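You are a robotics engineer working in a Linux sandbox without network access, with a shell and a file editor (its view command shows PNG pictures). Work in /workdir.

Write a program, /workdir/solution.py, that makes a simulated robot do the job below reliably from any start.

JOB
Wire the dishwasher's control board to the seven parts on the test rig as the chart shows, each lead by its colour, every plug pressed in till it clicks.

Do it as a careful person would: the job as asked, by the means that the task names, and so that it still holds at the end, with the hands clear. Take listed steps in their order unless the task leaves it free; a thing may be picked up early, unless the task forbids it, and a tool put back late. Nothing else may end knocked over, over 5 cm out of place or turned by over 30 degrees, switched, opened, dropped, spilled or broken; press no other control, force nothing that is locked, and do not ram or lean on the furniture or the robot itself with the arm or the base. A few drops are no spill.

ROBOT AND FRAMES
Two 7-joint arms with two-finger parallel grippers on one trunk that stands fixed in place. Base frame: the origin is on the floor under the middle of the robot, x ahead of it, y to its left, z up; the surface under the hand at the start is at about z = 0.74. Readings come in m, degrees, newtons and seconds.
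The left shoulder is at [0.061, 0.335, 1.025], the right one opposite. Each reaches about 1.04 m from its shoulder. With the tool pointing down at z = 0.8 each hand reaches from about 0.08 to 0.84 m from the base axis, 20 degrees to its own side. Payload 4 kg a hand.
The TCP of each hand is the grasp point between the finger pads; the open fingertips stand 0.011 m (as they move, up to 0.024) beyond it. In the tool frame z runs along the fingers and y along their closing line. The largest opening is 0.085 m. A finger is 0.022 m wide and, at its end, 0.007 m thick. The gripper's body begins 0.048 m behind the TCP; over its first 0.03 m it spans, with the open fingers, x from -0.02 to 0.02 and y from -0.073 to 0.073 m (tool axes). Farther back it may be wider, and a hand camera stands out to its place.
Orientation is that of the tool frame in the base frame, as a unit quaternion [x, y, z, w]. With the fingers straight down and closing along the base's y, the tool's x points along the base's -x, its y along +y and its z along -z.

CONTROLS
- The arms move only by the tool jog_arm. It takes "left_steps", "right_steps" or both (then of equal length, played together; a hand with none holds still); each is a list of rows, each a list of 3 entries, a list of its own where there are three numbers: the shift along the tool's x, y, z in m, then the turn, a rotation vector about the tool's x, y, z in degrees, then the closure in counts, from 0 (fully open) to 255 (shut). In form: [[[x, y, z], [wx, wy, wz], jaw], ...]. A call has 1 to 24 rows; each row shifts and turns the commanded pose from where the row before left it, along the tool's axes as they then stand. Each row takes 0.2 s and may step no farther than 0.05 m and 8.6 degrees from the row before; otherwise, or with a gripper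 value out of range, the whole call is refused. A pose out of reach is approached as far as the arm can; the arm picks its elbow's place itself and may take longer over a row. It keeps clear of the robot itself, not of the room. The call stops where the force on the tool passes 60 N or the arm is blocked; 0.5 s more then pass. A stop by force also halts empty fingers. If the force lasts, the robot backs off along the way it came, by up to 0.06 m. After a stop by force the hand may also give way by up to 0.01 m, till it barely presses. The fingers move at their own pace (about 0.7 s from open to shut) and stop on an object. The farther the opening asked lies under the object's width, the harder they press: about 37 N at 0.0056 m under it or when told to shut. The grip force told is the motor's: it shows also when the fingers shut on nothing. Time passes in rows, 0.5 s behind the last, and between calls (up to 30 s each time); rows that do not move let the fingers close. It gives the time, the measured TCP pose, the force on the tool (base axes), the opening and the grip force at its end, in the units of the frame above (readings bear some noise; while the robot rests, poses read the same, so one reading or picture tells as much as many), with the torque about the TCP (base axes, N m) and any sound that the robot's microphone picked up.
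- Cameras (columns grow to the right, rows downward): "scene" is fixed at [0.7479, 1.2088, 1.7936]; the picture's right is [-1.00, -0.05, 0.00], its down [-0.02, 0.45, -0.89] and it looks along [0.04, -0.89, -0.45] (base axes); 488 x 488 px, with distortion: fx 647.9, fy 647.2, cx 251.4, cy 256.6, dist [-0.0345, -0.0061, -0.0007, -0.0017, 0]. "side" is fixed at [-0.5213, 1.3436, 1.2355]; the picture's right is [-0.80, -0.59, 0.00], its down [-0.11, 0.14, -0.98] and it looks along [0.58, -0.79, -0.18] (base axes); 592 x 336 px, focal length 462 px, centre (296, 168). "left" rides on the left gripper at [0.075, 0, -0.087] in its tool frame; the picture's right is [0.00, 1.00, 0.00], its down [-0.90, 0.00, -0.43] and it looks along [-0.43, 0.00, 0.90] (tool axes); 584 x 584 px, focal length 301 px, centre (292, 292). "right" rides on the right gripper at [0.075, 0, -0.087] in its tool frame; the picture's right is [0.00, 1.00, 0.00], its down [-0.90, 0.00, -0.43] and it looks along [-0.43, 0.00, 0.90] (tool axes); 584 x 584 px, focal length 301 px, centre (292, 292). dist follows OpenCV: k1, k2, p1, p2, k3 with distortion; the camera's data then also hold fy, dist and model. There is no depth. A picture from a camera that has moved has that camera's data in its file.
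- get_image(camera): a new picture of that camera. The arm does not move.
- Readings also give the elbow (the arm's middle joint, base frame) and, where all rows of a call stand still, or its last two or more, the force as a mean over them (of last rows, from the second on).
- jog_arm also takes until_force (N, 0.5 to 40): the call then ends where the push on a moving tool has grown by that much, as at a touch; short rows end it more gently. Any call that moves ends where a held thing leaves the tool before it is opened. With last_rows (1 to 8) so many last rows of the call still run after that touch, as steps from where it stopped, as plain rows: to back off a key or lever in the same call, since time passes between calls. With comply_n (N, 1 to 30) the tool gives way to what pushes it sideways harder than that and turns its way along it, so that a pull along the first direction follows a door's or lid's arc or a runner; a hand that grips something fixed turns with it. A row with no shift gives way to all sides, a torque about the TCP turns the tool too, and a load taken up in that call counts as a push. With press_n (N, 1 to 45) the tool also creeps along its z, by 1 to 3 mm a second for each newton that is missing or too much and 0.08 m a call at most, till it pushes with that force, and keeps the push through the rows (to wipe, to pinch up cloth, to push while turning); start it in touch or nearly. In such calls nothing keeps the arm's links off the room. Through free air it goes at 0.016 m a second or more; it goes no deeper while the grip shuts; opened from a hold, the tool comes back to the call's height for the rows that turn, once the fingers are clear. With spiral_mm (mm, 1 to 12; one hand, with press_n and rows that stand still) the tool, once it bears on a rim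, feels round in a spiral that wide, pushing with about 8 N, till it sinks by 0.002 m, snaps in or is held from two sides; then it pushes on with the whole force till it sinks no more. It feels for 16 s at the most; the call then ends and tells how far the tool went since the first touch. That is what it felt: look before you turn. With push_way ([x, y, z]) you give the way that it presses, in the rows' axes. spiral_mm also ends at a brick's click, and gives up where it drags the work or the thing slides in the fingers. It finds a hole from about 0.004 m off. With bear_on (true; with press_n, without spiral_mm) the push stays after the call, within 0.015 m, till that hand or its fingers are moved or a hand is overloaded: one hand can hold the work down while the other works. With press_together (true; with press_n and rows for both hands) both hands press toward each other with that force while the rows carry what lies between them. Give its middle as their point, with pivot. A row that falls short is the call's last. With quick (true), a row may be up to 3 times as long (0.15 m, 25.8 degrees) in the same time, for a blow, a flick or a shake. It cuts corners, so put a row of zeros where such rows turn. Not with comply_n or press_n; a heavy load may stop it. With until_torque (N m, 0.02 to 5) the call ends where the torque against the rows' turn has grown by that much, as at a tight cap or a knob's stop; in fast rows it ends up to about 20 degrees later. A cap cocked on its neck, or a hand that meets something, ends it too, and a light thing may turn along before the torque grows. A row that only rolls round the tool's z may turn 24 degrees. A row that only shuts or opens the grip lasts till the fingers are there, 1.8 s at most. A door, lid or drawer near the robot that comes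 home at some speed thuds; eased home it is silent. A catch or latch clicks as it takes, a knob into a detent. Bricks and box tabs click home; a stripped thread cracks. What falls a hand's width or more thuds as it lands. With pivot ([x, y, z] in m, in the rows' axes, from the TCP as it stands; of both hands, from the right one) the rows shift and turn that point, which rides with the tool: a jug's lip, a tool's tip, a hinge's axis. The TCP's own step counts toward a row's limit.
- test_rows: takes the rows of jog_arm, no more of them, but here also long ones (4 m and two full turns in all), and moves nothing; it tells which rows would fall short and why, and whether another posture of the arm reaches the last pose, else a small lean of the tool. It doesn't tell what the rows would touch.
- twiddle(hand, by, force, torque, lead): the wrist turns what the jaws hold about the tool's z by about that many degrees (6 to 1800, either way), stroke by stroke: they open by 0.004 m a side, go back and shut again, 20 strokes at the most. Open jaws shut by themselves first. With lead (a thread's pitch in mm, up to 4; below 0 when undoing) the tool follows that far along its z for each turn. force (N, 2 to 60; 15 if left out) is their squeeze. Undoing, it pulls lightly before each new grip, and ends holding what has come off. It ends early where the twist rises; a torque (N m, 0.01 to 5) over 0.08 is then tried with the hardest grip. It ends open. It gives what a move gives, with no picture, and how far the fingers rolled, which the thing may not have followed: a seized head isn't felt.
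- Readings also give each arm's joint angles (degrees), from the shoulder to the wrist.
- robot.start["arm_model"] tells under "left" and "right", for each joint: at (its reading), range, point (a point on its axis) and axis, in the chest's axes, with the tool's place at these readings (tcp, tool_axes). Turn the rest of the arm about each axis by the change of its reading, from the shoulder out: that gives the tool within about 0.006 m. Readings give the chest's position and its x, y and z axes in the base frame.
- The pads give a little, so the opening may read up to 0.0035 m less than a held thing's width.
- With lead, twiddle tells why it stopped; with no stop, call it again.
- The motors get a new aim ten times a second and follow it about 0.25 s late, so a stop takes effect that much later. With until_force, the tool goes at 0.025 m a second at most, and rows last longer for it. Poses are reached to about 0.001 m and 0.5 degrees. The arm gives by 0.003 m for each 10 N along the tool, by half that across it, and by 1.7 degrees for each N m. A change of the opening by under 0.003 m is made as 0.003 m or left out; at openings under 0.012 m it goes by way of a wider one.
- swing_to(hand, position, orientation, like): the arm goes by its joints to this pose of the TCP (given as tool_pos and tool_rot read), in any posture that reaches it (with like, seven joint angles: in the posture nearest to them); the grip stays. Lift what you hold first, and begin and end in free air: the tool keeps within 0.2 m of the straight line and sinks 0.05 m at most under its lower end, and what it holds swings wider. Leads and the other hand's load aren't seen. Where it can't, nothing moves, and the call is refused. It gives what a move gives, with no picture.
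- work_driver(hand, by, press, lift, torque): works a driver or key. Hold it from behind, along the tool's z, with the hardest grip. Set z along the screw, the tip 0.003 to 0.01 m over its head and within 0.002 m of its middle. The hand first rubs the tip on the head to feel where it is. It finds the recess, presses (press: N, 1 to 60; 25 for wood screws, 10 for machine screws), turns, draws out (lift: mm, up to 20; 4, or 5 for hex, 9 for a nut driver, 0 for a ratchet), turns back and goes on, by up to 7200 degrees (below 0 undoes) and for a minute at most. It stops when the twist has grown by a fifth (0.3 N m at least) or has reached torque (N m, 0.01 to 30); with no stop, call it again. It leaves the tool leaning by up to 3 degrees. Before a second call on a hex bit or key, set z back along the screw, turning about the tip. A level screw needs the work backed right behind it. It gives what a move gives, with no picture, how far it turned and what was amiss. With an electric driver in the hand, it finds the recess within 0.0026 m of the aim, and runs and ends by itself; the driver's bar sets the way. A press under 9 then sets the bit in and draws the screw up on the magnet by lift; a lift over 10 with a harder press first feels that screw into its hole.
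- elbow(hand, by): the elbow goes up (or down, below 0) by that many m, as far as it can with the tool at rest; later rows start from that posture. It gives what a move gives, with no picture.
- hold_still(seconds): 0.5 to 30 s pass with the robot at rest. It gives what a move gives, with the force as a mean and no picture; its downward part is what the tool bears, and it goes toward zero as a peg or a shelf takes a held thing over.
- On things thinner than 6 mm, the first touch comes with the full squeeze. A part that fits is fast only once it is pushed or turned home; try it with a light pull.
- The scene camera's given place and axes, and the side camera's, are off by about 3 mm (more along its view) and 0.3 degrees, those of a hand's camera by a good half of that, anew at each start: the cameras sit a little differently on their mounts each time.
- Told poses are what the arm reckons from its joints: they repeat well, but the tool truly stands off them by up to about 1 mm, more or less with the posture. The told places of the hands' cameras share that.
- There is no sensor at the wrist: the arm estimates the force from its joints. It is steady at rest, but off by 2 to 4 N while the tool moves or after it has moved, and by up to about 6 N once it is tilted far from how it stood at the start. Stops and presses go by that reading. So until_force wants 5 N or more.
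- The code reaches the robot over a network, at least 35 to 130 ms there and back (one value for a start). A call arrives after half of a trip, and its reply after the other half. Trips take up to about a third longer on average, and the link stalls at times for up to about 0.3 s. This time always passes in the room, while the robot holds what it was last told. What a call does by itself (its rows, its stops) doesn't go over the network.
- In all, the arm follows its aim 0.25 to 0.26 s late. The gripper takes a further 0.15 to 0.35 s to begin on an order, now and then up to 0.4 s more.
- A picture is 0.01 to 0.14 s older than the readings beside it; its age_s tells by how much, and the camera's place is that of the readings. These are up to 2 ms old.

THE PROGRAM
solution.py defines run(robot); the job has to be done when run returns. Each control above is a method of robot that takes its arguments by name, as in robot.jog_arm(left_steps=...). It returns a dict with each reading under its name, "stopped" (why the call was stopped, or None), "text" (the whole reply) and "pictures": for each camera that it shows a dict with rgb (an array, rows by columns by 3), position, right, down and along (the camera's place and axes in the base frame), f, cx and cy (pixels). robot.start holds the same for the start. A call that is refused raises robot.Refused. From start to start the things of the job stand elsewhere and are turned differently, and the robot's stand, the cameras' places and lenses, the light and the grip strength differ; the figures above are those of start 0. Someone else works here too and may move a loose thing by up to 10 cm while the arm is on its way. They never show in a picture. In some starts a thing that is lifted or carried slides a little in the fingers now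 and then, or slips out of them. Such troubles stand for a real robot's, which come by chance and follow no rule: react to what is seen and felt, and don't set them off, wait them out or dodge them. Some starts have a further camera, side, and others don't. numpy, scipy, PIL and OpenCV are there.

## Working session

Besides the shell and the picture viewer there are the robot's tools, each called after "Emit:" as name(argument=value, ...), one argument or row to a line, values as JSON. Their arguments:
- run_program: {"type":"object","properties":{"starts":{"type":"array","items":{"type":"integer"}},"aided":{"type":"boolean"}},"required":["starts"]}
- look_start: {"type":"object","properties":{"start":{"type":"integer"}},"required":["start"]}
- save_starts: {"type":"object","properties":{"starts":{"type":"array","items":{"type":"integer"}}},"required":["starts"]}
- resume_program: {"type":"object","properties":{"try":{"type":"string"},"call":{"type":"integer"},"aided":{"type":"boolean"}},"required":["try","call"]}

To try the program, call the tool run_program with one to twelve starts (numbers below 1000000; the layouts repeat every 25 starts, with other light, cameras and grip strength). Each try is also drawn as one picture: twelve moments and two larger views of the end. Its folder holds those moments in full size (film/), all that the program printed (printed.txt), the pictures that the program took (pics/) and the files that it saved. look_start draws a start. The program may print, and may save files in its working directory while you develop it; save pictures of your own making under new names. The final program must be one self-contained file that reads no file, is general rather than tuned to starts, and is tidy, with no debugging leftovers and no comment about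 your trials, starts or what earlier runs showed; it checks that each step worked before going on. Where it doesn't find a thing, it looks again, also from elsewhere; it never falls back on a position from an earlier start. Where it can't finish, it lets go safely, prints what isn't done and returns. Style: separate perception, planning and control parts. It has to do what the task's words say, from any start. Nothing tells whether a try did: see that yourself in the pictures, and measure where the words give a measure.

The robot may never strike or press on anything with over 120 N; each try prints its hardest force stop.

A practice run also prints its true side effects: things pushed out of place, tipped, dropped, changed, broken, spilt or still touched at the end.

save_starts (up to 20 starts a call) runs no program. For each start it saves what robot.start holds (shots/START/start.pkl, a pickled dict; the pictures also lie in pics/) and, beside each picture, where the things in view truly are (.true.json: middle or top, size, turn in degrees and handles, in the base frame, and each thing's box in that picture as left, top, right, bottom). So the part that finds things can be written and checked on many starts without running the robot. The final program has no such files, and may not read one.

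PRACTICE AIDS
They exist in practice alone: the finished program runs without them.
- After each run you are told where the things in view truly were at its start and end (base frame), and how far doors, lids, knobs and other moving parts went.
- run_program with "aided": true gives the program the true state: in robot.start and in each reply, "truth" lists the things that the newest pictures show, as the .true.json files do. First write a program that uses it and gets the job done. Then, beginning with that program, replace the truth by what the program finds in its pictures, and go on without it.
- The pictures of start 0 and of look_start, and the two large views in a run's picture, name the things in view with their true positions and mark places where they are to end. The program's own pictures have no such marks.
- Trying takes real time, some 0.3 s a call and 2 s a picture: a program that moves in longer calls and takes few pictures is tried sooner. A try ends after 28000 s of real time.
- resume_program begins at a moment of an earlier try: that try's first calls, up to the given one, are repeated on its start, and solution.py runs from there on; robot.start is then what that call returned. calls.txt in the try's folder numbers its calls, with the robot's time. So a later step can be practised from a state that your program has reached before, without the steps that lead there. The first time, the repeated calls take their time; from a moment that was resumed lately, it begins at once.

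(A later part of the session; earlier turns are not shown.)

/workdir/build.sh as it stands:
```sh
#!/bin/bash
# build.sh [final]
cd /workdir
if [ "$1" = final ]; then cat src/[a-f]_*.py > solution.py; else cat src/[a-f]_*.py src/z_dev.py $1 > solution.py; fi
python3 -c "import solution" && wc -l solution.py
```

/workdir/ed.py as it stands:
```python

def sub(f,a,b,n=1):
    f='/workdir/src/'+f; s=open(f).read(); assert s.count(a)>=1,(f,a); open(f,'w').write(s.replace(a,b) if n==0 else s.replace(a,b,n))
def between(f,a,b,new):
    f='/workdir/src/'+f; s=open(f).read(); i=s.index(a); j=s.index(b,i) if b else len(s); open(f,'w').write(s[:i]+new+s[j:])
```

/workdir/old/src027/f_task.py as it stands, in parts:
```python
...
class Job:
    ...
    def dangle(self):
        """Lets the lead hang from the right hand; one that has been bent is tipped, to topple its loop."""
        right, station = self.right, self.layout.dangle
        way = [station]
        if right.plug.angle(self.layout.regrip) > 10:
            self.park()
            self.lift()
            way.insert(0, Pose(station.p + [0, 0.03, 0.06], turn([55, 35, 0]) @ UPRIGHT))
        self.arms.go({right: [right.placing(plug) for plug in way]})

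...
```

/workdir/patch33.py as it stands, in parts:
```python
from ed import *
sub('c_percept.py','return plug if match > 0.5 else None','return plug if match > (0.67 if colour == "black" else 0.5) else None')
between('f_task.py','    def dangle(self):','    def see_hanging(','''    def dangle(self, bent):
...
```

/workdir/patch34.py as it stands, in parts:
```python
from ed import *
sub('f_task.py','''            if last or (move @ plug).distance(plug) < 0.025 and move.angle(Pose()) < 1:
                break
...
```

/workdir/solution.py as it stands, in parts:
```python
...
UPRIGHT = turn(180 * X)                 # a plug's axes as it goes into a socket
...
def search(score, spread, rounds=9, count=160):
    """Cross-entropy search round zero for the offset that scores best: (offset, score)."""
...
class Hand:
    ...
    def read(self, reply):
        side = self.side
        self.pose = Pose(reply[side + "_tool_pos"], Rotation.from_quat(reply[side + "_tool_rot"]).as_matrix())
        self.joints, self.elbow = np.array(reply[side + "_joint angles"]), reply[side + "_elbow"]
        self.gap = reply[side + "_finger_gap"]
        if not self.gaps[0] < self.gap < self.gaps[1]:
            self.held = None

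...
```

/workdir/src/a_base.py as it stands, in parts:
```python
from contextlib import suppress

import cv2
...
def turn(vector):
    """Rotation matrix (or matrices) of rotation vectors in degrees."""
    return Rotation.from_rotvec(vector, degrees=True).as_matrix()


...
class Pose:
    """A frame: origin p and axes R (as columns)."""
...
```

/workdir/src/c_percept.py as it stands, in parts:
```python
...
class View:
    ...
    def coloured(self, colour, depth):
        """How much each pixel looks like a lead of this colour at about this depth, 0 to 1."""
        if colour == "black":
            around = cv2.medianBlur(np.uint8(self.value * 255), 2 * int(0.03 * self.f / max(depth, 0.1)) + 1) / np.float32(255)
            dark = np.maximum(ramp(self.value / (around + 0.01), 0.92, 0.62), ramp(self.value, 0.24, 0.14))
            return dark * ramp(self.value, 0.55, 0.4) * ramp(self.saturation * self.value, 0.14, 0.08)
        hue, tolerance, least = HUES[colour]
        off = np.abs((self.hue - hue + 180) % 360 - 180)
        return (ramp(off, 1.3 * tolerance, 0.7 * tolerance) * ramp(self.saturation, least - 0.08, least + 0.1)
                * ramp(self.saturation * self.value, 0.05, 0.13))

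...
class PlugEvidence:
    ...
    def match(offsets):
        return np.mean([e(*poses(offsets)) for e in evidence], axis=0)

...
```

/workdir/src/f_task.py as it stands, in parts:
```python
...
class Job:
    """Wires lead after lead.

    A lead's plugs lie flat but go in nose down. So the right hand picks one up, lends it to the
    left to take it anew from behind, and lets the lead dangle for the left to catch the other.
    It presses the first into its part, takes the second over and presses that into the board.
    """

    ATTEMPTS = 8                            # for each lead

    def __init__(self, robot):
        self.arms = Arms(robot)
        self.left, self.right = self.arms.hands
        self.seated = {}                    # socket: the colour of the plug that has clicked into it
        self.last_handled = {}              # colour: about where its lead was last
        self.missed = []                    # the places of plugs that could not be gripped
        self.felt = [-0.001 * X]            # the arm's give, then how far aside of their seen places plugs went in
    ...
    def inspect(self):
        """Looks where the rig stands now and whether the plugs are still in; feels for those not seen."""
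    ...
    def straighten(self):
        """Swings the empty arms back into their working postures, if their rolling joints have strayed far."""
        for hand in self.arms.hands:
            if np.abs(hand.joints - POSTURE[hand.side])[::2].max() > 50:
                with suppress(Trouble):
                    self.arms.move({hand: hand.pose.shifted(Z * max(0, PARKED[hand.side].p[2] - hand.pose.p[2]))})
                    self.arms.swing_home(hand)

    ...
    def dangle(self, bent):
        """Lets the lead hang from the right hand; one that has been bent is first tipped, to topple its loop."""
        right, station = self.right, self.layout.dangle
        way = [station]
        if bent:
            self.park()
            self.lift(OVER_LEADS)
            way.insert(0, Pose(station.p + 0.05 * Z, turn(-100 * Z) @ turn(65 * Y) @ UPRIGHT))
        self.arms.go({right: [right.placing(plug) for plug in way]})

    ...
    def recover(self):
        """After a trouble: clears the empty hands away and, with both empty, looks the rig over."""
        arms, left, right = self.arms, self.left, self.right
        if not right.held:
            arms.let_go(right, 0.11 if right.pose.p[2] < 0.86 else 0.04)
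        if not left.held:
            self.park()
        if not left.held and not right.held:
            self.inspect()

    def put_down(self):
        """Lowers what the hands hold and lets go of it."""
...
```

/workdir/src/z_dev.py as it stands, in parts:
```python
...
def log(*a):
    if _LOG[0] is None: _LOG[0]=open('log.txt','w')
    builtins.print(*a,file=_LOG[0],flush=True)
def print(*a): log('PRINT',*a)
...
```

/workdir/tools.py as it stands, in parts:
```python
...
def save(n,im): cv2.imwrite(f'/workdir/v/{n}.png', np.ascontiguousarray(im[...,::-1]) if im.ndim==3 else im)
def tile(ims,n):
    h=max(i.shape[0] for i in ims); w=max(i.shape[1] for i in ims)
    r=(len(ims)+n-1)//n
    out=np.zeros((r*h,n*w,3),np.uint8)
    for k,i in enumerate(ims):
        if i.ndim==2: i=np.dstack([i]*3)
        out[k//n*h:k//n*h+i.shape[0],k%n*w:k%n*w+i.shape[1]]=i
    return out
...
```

Emit:
run_program(
  starts=[94,96,97,98,99],
  aided=true,
)

```text
start 94: the program ran to its end; ended at 744 s after 461 calls; force stops 0; side effects: none; picture: runs/033_start94/film.png
truly, at the start (base frame, m): yellow harness lead middle [0.592, -0.006, 0.747]; yellow harness plug middle [0.582, -0.103, 0.75], turned -93.0 degrees; yellow harness plug middle [0.62, -0.1, 0.75], turned -83.0 degrees; blue harness lead middle [0.634, -0.789, 0.747]; blue harness plug middle [0.616, -0.693, 0.75], turned -91.0 degrees; blue harness plug middle [0.654, -0.694, 0.75], turned -93.0 degrees; green harness lead middle [0.664, 0.0, 0.747]; green harness plug middle [0.654, -0.097, 0.75], turned -88.0 degrees; green harness plug middle [0.692, -0.093, 0.75], turned -91.0 degrees; red harness lead middle [0.705, -0.79, 0.747]; red harness plug middle [0.688, -0.695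, 0.75], turned -89.0 degrees; red harness plug middle [0.726, -0.695, 0.75], turned -88.0 degrees; purple harness lead middle [0.736, 0.007, 0.747]; purple harness plug middle [0.725, -0.09, 0.75], turned -93.0 degrees; purple harness plug middle [0.763, -0.087, 0.75], turned -83.0 degrees; black harness lead middle [0.778, -0.792, 0.747]
truly, at the end (base frame, m): yellow harness lead middle [0.592, -0.006, 0.747]; yellow harness plug middle [0.582, -0.103, 0.75], turned -105.0 degrees; yellow harness plug middle [0.62, -0.1, 0.75], turned -81.0 degrees; blue harness lead middle [0.634, -0.789, 0.747]; blue harness plug middle [0.616, -0.693, 0.75], turned -96.0 degrees; blue harness plug middle [0.654, -0.694, 0.75], turned -94.0 degrees; green harness lead middle [0.626, -0.375, 0.795]; green harness plug middle [0.567, -0.433, 0.788], turned -2.0 degrees; green harness plug middle [0.673, -0.344, 0.782], turned -2.0 degrees; red harness lead middle [0.672, -0.352, 0.804]; red harness plug middle [0.745, -0.397, 0.782], turned -3.0 degrees; red harness plug middle [0.573, -0.341, 0.788], turned 176.0 degrees; purple harness lead middle [0.684, -0.325, 0.773]; purple harness plug middle [0.615, -0.341, 0.773], turned 6.0 degrees; purple harness plug middle [0.694, -0.35, 0.781], turned -31.0 degrees; black harness lead middle [0.778, -0.792, 0.747]

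start 96: the program ran to its end; ended at 562 s after 374 calls; force stops 0; side effects: none; picture: runs/033_start96/film.png
truly, at the start (base frame, m): yellow harness lead middle [0.586, 0.002, 0.747]; yellow harness plug middle [0.574, -0.095, 0.75], turned -94.0 degrees; yellow harness plug middle [0.612, -0.092, 0.75], turned -84.0 degrees; blue harness lead middle [0.635, -0.754, 0.747]; blue harness plug middle [0.616, -0.658, 0.75], turned -90.0 degrees; blue harness plug middle [0.654, -0.658, 0.75], turned -92.0 degrees; green harness lead middle [0.658, 0.007, 0.747]; green harness plug middle [0.646, -0.089, 0.75], turned -89.0 degrees; green harness plug middle [0.684, -0.087, 0.75], turned -92.0 degrees; red harness lead middle [0.707, -0.753, 0.747]; red harness plug middle [0.688, -0.658, 0.75], turned -88.0 degrees; red harness plug middle [0.726, -0.658, 0.75], turned -87.0 degrees; purple harness lead middle [0.729, 0.013, 0.747]; purple harness plug middle [0.718, -0.084, 0.75], turned -94.0 degrees; purple harness plug middle [0.756, -0.081, 0.75], turned -84.0 degrees; black harness lead middle [0.779, -0.754, 0.747]
truly, at the end (base frame, m): yellow harness lead middle [0.643, -0.264, 0.82]; yellow harness plug middle [0.589, -0.31, 0.788], turned 2.0 degrees; yellow harness plug middle [0.687, -0.249, 0.782], turned 2.0 degrees; blue harness lead middle [0.678, -0.241, 0.794]; blue harness plug middle [0.763, -0.277, 0.782], turned 2.0 degrees; blue harness plug middle [0.587, -0.264, 0.788], turned -179.0 degrees; green harness lead middle [0.658, 0.007, 0.747]; green harness plug middle [0.646, -0.089, 0.75], turned -158.0 degrees; green harness plug middle [0.684, -0.087, 0.75], turned -155.0 degrees; red harness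 lead middle [0.707, -0.753, 0.747]; red harness plug middle [0.688, -0.658, 0.75], turned -85.0 degrees; red harness plug middle [0.726, -0.658, 0.75], turned -90.0 degrees; purple harness lead middle [0.729, 0.013, 0.747]; purple harness plug middle [0.718, -0.084, 0.75], turned -69.0 degrees; purple harness plug middle [0.756, -0.081, 0.75], turned -82.0 degrees; black harness lead middle [0.779, -0.754, 0.747]

start 97: the program ran to its end; ended at 669 s after 406 calls; force stops 0; side effects: none; picture: runs/033_start97/film.png
truly, at the start (base frame, m): yellow harness lead middle [0.599, -0.007, 0.747]; yellow harness plug middle [0.58, -0.103, 0.75], turned -98.0 degrees; yellow harness plug middle [0.618, -0.103, 0.75], turned -89.0 degrees; blue harness lead middle [0.627, -0.781, 0.747]; blue harness plug middle [0.612, -0.685, 0.75], turned -92.0 degrees; blue harness plug middle [0.65, -0.686, 0.75], turned -94.0 degrees; green harness lead middle [0.671, -0.007, 0.747]; green harness plug middle [0.652, -0.103, 0.75], turned -92.0 degrees; green harness plug middle [0.69, -0.103, 0.75], turned -96.0 degrees; red harness lead middle [0.699, -0.784, 0.747]; red harness plug middle [0.684, -0.688, 0.75], turned -91.0 degrees; red harness plug middle [0.722, -0.69, 0.75], turned -90.0 degrees; purple harness lead middle [0.743, -0.007, 0.747]; purple harness plug middle [0.724, -0.103, 0.75], turned -98.0 degrees; purple harness plug middle [0.762, -0.103, 0.75], turned -89.0 degrees; black harness lead middle [0.771, -0.788, 0.747]
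truly, at the end (base frame, m): yellow harness lead middle [0.599, -0.007, 0.747]; yellow harness plug middle [0.58, -0.103, 0.75], turned 76.0 degrees; yellow harness plug middle [0.618, -0.103, 0.75], turned -93.0 degrees; blue harness lead middle [0.627, -0.781, 0.747]; blue harness plug middle [0.612, -0.685, 0.75], turned -91.0 degrees; blue harness plug middle [0.65, -0.686, 0.75], turned -143.0 degrees; green harness lead middle [0.626, -0.379, 0.798]; green harness plug middle [0.582, -0.438, 0.789], turned 3.0 degrees; green harness plug middle [0.68, -0.34, 0.782], turned 3.0 degrees; red harness lead middle [0.667, -0.365, 0.797]; red harness plug middle [0.58, -0.346, 0.788], turned -178.0 degrees; red harness plug middle [0.756, -0.389, 0.782], turned -178.0 degrees; purple harness lead middle [0.743, -0.007, 0.747]; purple harness plug middle [0.724, -0.103, 0.75], turned -70.0 degrees; purple harness plug middle [0.762, -0.103, 0.75], turned -65.0 degrees; black harness lead middle [0.617, -0.009, 0.759]

start 98: the program ran to its end; ended at 615 s after 355 calls; force stops 0; side effects: none; picture: runs/033_start98/film.png
truly, at the start (base frame, m): yellow harness lead middle [0.591, 0.005, 0.747]; yellow harness plug middle [0.577, -0.092, 0.75], turned -95.0 degrees; yellow harness plug middle [0.615, -0.09, 0.75], turned -85.0 degrees; blue harness lead middle [0.635, -0.754, 0.747]; blue harness plug middle [0.616, -0.658, 0.75], turned -90.0 degrees; blue harness plug middle [0.654, -0.658, 0.75], turned -92.0 degrees; green harness lead middle [0.663, 0.009, 0.747]; green harness plug middle [0.649, -0.088, 0.75], turned -90.0 degrees; green harness plug middle [0.687, -0.086, 0.75], turned -93.0 degrees; red harness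 lead middle [0.707, -0.753, 0.747]; red harness plug middle [0.688, -0.658, 0.75], turned -88.0 degrees; red harness plug middle [0.726, -0.658, 0.75], turned -87.0 degrees; purple harness lead middle [0.735, 0.012, 0.747]; purple harness plug middle [0.721, -0.084, 0.75], turned -95.0 degrees; purple harness plug middle [0.759, -0.082, 0.75], turned -85.0 degrees; black harness lead middle [0.779, -0.754, 0.747]
truly, at the end (base frame, m): yellow harness lead middle [0.591, 0.005, 0.747]; yellow harness plug middle [0.577, -0.092, 0.75], turned -95.0 degrees; yellow harness plug middle [0.615, -0.09, 0.75], turned -85.0 degrees; blue harness lead middle [0.65, -0.267, 0.801]; blue harness plug middle [0.575, -0.261, 0.788], turned -177.0 degrees; blue harness plug middle [0.75, -0.27, 0.782], turned -176.0 degrees; green harness lead middle [0.663, 0.009, 0.747]; green harness plug middle [0.649, -0.088, 0.75], turned -90.0 degrees; green harness plug middle [0.687, -0.086, 0.75], turned -93.0 degrees; red harness lead middle [0.679, -0.355, 0.803]; red harness plug middle [0.757, -0.39, 0.782], turned 4.0 degrees; red harness plug middle [0.58, -0.353, 0.788], turned -176.0 degrees; purple harness lead middle [0.735, 0.012, 0.747]; purple harness plug middle [0.721, -0.084, 0.75], turned -95.0 degrees; purple harness plug middle [0.759, -0.082, 0.75], turned -85.0 degrees; black harness lead middle [0.584, -0.193, 0.759]

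start 99: the program ran to its end; ended at 685 s after 410 calls; force stops 0; side effects: none; picture: runs/033_start99/film.png
truly, at the start (base frame, m): yellow harness lead middle [0.594, -0.068, 0.747]; yellow harness plug middle [0.576, -0.164, 0.75], turned -98.0 degrees; yellow harness plug middle [0.614, -0.164, 0.75], turned -88.0 degrees; blue harness lead middle [0.632, -0.825, 0.747]; blue harness plug middle [0.613, -0.729, 0.75], turned -90.0 degrees; blue harness plug middle [0.651, -0.729, 0.75], turned -92.0 degrees; green harness lead middle [0.666, -0.068, 0.747]; green harness plug middle [0.648, -0.164, 0.75], turned -92.0 degrees; green harness plug middle [0.686, -0.163, 0.75], turned -95.0 degrees; red harness lead middle [0.704, -0.825, 0.747]; red harness plug middle [0.685, -0.729, 0.75], turned -88.0 degrees; red harness plug middle [0.723, -0.729, 0.75], turned -87.0 degrees; purple harness lead middle [0.738, -0.067, 0.747]; purple harness plug middle [0.72, -0.163, 0.75], turned -98.0 degrees; purple harness plug middle [0.758, -0.162, 0.75], turned -88.0 degrees; black harness lead middle [0.776, -0.825, 0.747]
truly, at the end (base frame, m): yellow harness lead middle [0.656, -0.345, 0.829]; yellow harness plug middle [0.681, -0.294, 0.782], turned 180.0 degrees; yellow harness plug middle [0.581, -0.351, 0.788], turned 0.0 degrees; blue harness lead middle [0.632, -0.825, 0.747]; blue harness plug middle [0.613, -0.729, 0.75], turned -43.0 degrees; blue harness plug middle [0.651, -0.729, 0.75], turned -33.0 degrees; green harness lead middle [0.618, -0.247, 0.771]; green harness plug middle [0.638, -0.225, 0.753], turned 167.0 degrees; green harness plug middle [0.666, -0.23, 0.751], turned -165.0 degrees; red harness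 lead middle [0.704, -0.825, 0.747]; red harness plug middle [0.685, -0.729, 0.75], turned -17.0 degrees; red harness plug middle [0.723, -0.729, 0.75], turned -7.0 degrees; purple harness lead middle [0.738, -0.067, 0.747]; purple harness plug middle [0.72, -0.163, 0.75], turned -69.0 degrees; purple harness plug middle [0.758, -0.162, 0.75], turned -62.0 degrees; black harness lead middle [0.649, -0.51, 0.825]
```

```bash
cd /workdir; cat > sm2.sh <<'E'
#!/bin/bash
r=$1; shift
python3 /workdir/sm.py $r 2000 "$@" | sed -e 's/\[[0-9]* forced drop\]//g' -e 's/free [a-z]* plug was not seen/unseen/g' -e 's/free [a-z]* plug hangs too low/too low/g' -e 's/\[[0-9]* Not done[^]]*\]//g' -e 's/held thing left tool/lost/g' | grep .
E
chmod +x sm2.sh; ./sm2.sh 033 94 96 97 98 99
```

```text
94  pur:PGC#rTCL[82 too low]rCLKI~TI~~~~@~~HUs[174 right has lost plug]r.Us{186 pop}CL[204 too low]Dr. gre:PGC#rTCLKITI@.w red:PGCIT#r.Us{404 pop}CLKI~TI. 
96  ora:PGC#rTCLKITI. yel:PGC#rTCLKITI. blu:PGCIT#r.Us{321 pop}CLKITI. 
97  gre:PGC#rTCLKITI. red:PGC#rTCL[198 left missed plug]rCLKITI~. bla:PGCIT#{313 thud}r.Us{330 pop}CL[349 unseen]rCL[371 unseen]rCL[393 unseen]Dr.w 
98  blu:PGC#rTCLKITI. red:PGC#{160 thud}rCLKITI. bla:PGCIT#{289 thud}r.Us{303 pop}CL[319 a pose is out of reach]rCL[337 a pose is out of reach]rCL[344 a pose is out of reach]Der.[355 Stopped: a pose is out of reach]D 
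99  gre:PGCIT#r.Us{85 pop}CL[104 too low]rCL[127 a pose is out of reach]rCL[147 too low]Dr. yel:PGCIT#r.Us{227 pop}CLKITI.w bla:PGC#rTCLKITI. 
```

```bash
cd /workdir; cat > f.sh <<'E'
#!/bin/bash
awk -v a=$2 -v b=$3 '{if(match($0,/ c [0-9]+/))c=substr($0,RSTART+3,RLENGTH-3)+0} c>=a&&c<=b' /workdir/runs/$1/log.txt | sed -e 's/  */ /g' -e 's/ t [0-9.]* / /' -e 's/gap 0.0/g/' -e 's/right hand out of reach, approached as far as the arm can/OOR/' -e 's/left hand out of reach, approached as far as the arm can/OOR/' | cut -c1-${4:-140} | awk '/^ fit/{last=$0;next} {if(last){print last; last=""} print}' | grep -v '^ pic [0-9]* . *$'
E
chmod +x f.sh; ./f.sh 033_start98 310 319; echo; ./f.sh 033_start98 346 355 | tail -9;  echo; ./f.sh 033_start94 118 134 | sed -e 's/q \[[^]]*\] //'
```

```text
 mv r 255 [ 672.5 -205.2 1137.1] q [-27 55 -91 48 41 87 39] f [ 2. -0. -1.] g168 c 311 
 mv l 150 [656.7 -68.5 866. ] q [ -1 80 -22 63 102 -71 -38] f [1. 1. 2.] g348 c 312 
 mv l 150 [618.5 -75.6 868.1] q [ -5 76 -33 100 60 -59 11] f [1. 0. 3.] g348 c 314 
 fit [52, 53] 1.04 [ 651.5 -159. 882. ] d [-0. 0. -0.] [-0. -1. 0.] 
 mv l 150 [676.3 -96.7 902. ] q [ 13 87 -2 1 122 -96 -99] f [1. 2. 3.] g348 c 316 OOR: row 8 (row 8: joint 4 at its end (1 is at the shoulde
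 mv l 150 [675.4 -96.9 901.5] q [ 13 86 -2 2 122 -96 -99] f [1. 1. 2.] g348 c 317 OOR: row 1 (row 1: joint 4 at its end (1 is at the shoulde
 mv l 150 [674.7 -97.3 901.9] q [ 13 85 -2 5 122 -96 -98] f [2. 2. 2.] g348 c 318 OOR: row 1 (row 1: joint 4 at its end (1 is at the shoulde
 mv l 150 [673.7 -97.3 901.5] q [ 13 86 -1 2 120 -97 -99] f [1. 1. 3.] g348 c 319 OOR: row 1 (row 1: joint 4 at its end (1 is at the shoulde
!! TROUBLE catch a pose is out of reach
PRINT black lead: a pose is out of reach
== recover | call 319 wall 1106

 mv r 165 [ 590.2 -268.7 959.7] q [ -27 97 -146 84 91 117 175] f [ 1. -0. -2.] g3 c 353 OOR: row 1 (row 1: joint 6, 7 at its end (1 is at th
 mv r 165 [ 589.2 -267.8 959.8] q [ -27 97 -146 84 91 117 175] f [ 1. 0. -2.] g3 c 354 OOR: row 1 (row 1: joint 6, 7 at its end (1 is at the
 mv r 165 [ 588.2 -268.3 960.1] q [ -27 97 -146 84 91 117 175] f [ 1. -0. -2.] g3 c 355 OOR: row 1 (row 1: joint 6, 7 at its end (1 is at th
!! TROUBLE inspect a pose is out of reach
!! TROUBLE recover a pose is out of reach
PRINT Stopped: a pose is out of reach
== put_down | call 355 wall 1383
PRINT Not done: the black lead is not plugged into dry fan and J4.
END wall 1383

 mv r 255 {'press_n': 2} [ 660.6 -447.1 808.9] f [ 8. -2. 1.] g167 plug [ 674.7 -447.6 780.2] c 118 
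 mv r 255 {'press_n': 36} [ 661.3 -447.4 804. ] f [-4. 0. 33.] g167 plug [ 675.7 -448. 775.5] c 119 heard: snap
 mv r 255 {'press_n': 2} [ 661.7 -447.5 804.3] f [10. -2. 2.] g167 plug [ 675.6 -448. 775.5] c 120 
 mv r 165 [ 661.7 -447.4 804.3] f [0. 0. 3.] g3 c 121 
 mv r 165 [ 595.8 -445.2 894.7] f [1. 3. 1.] g3 c 122 
== take purple | call 122 wall 366
 mv r 165 [ 546.5 -444.9 996.9] f [1. 0. 1.] g296 c 123 
 mv r 165 [ 544.5 -342.4 996.3] f [0. 0. 4.] g3 c 124 
 pic 27 l inhand l [-0.3 1.2 0.8] 
 pic 28 r inhand l [-0.3 1.2 0.8] 
 fit [27, 28] 0.66 [ 586.8 -342.5 925.1] d [0.5 0.7 0.5] [-0. 0. -0.] vs truth [0.8 0.6 0.3] tilt 2 yaw 0.0
 mv r 165 [ 560.3 -341.4 975.2] f [-1. 3. 2.] g3 c 127 
 mv r 165 [ 573.5 -342.1 953.6] f [0. 0. 2.] g3 c 128 
 mv r 255 [ 573.4 -342.8 953.9] f [ 1. -1. 4.] g173 c 129 
 mv l 185 [ 586.1 -332.3 910.5] f [-1. -0. -0.] g228 c 130 
 mv l 185 [ 585.8 -272.4 910.8] f [-2. -2. 0.] g228 c 131 
== carry J7 | call 131 wall 392
 mv l 185 [ 585.5 -193.1 961.1] f [-1. -2. 1.] g228 c 132 
 mv l 185 [ 563. 248.8 1070.7] f [-2. -0. 0.] g228 c 133 
 mv r 255 [ 553.2 -458.1 926.9] f [1. 1. 2.] g173 c 134 stopped in row 4 (right hand): the held thing left the t
```

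```bash
cd /workdir; ./f.sh 033_start94 135 150 150 | sed -e 's/q \[[^]]*\] //' | head -22; grep -c 'left the tool' runs/0{19,20,23,24,25,27}_start*/log.txt | grep -v ':0' | sed 's/runs\///; s/\/log.txt//' | tr '\n' ' '; python3 - <<'E'
import pickle,cv2,numpy as np
from tools import *
ims=[]
for n in (28,29):
    d=pickle.load(open(f'runs/033_start94/p{n:03d}.pkl','rb')); c=list(d['pictures'].values())[0]
    ims.append(cv2.imdecode(c['rgb'],1)[130:450,130:450])
    print(n,[(t['centre'],t.get('tilt'),t.get('yaw')) for t in d['truth'] if t['name']=='purple harness plug'])
save('a',tile(ims,2))
E
```

```text
 mv r 255 [ 539.1 -532.3 909.2] f [2. 1. 1.] g173 c 135 
 pic 29 r inhand r [-0.5 -0.6 0.4] 
 rig [ 576.3 -395.3 780.8] d [-0.1 -0.3 0. ] -1.55 [0.7 0.6 0.6 0.6 0.6 0.6 0.6 0.6 0.6 0.6 0.6]
== plug_in purple J7 | call 136 wall 415
 mv r 255 [ 558.5 -533.1 840.3] f [ 2. -2. 1.] g173 c 137 
 mv r 255 [ 559.1 -532.9 822.6] f [ 2. -0. 1.] g173 c 138 
 mv r 255 {'press_n': 12} [ 560.7 -532.3 814.6] f [ 1. -0. 10.] g167 plug [ 574.3 -532.7 785.7] c 139 
 mv r 255 {'press_n': 25} [ 563.3 -532.3 812.3] f [ 1. 2. 24.] g173 plug [ 578. -533. 783.9] c 140 
 mv r 255 {'press_n': 2} [ 562.7 -532.8 812.6] f [ 7. -1. 2.] g167 plug [ 576.9 -533.2 784. ] c 141 
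 mv r 255 {'press_n': 36} [ 563.3 -532.4 806.7] f [ 2. 2. 30.] g167 plug [ 578.3 -532.9 778.5] c 142 
 mv r 255 {'press_n': 2} [ 563.5 -532.6 806.7] f [10. -1. 2.] g167 plug [ 578.3 -532.9 778.4] c 143 
 mv r 255 {'press_n': 36} [ 563. -532.6 806.6] f [-0. 2. 34.] g167 plug [ 578.3 -533. 778.5] c 144 
 mv r 255 {'press_n': 2} [ 563.4 -532.7 806.8] f [12. 0. 2.] g167 plug [ 578.2 -532.9 778.5] c 145 
 mv r 255 [ 560. -531.6 837.4] f [ 2. -0. 1.] g173 c 146 
 mv r 255 [ 564. -532.4 822.4] f [-0. 1. 1.] g173 c 147 
 mv r 255 {'press_n': 12} [ 564.1 -532.8 814.7] f [-3. -0. 13.] g173 plug [ 577.5 -533.2 785.7] c 148 
 mv r 255 {'press_n': 25} [ 564.2 -532.8 814.5] f [-1. 0. 24.] g173 plug [ 578. -533.3 785.7] c 149 
 mv r 255 {'press_n': 2} [ 561.3 -531.3 816. ] f [-1. -1. 2.] g173 plug [ 574.5 -531.6 786.9] c 150 
019_start28:2 020_start54:3 024_start58:1 28 [([0.586, -0.343, 0.932], 2, 0.0), ([0.675, -0.448, 0.782], 0, -1.0)]
29 [([0.552, -0.532, 0.887], 1, -1.0), ([0.674, -0.448, 0.782], 0, -1.0)]
```

View /workdir/v/a.png

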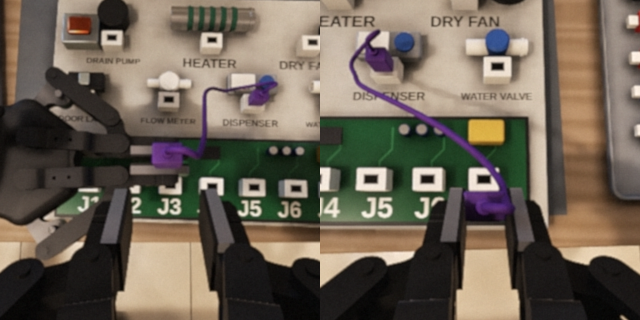

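```bash
cd /workdir; cat > patch35.py <<'E'
from ed import *
sub('f_task.py','Pose(station.p + 0.05 * Z, turn(-100 * Z) @ turn(65 * Y) @ UPRIGHT)','Pose(station.p + [0, 0.03, 0.06], turn([55, 35, 0]) @ UPRIGHT)')
sub('f_task.py','''        if not left.held and not right.held:
            self.inspect()
''','''        if not left.held and not right.held:
            self.straighten()
            self.inspect()
''')
sub('a_base.py','from contextlib import suppress\n','''"""Wires the dishwasher's control board to the seven parts on the test rig, lead by lead.

The parts of this file: geometry, what is known of the job, perception, planning, control, the job.
"""
from contextlib import suppress
''')
sub('f_task.py','''    ATTEMPTS = 8 ''','''    ATTEMPTS = 8 ''')
E
python3 patch35.py; ./build.sh && python3 mock.py 3; ./build.sh final; python3 - <<'E'
import ast,re,collections
src=open('/workdir/solution.py').read(); t=ast.parse(src)
names=collections.Counter(re.findall(r'[A-Za-z_]\w*',src))
defs=set()
for n in ast.walk(t):
    if isinstance(n,(ast.FunctionDef,ast.ClassDef)): defs.add(n.name)
    if isinstance(n,ast.Name) and isinstance(n.ctx,ast.Store): defs.add(n.id)
    if isinstance(n,ast.Attribute) and isinstance(n.ctx,ast.Store): defs.add(n.attr)
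print('once only:',[d for d in defs if names[d]<2])
for f in ast.walk(t):
    if isinstance(f,ast.FunctionDef):
        st={n.id for n in ast.walk(f) if isinstance(n,ast.Name) and isinstance(n.ctx,ast.Store)}|{a.arg for a in f.args.args}
        ld={n.id for n in ast.walk(f) if isinstance(n,ast.Name) and isinstance(n.ctx,ast.Load)}
        if st-ld-{'_','self'}: print('unused in',f.name,st-ld-{'_','self'})
L=src.split('\n'); print('long',[(i+1,len(l)) for i,l in enumerate(L) if len(l)>125])
print([l for l in L if re.search(r'open\(|pickle|truth|start \d|run \d|TODO|debug',l)])
E
awk '/    def regrip/,/    def grasp_in/' solution.py | sed -n '1,20p;30,200p' | head -0
```

```text
1243 solution.py
0 t 689 low 0.746 troubles 1 []
1 t 1032 low 0.746 troubles 10 []
2 t 659 low 0.746 troubles 1 []
1172 solution.py
once only: ['__call__', '__matmul__', 'run']
long [(208, 127)]
[]
```

```bash
cd /workdir; python3 - <<'E'
from ed import *
sub('c_percept.py','''            around = cv2.medianBlur(np.uint8(self.value * 255), 2 * int(0.03 * self.f / max(depth, 0.1)) + 1) / np.float32(255)
''','''            window = 2 * int(0.03 * self.f / max(depth, 0.1)) + 1
            around = cv2.medianBlur(np.uint8(self.value * 255), window) / np.float32(255)
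''')
E
python3 t14.py 030_start88 red 3 9; ./build.sh final; python3 mock.py 2; md5sum solution.py; cp solution.py old/final_a.py
```

```text
3 1s m 1.02 [-0.6  0.2 -0.9] tilt 5.0 5 y axis [ 0.24 -0.97 -0.09]
9 1s m 0.87 [-0.6  0.5 -1.1] tilt 56.0 56 y axis [ 0.72 -0.69  0.05]
1173 solution.py
0 t 689 low 0.746 troubles 1 []
1 t 1032 low 0.746 troubles 10 []
885589481c5ec383edf99a1b681e56d9  solution.py
```

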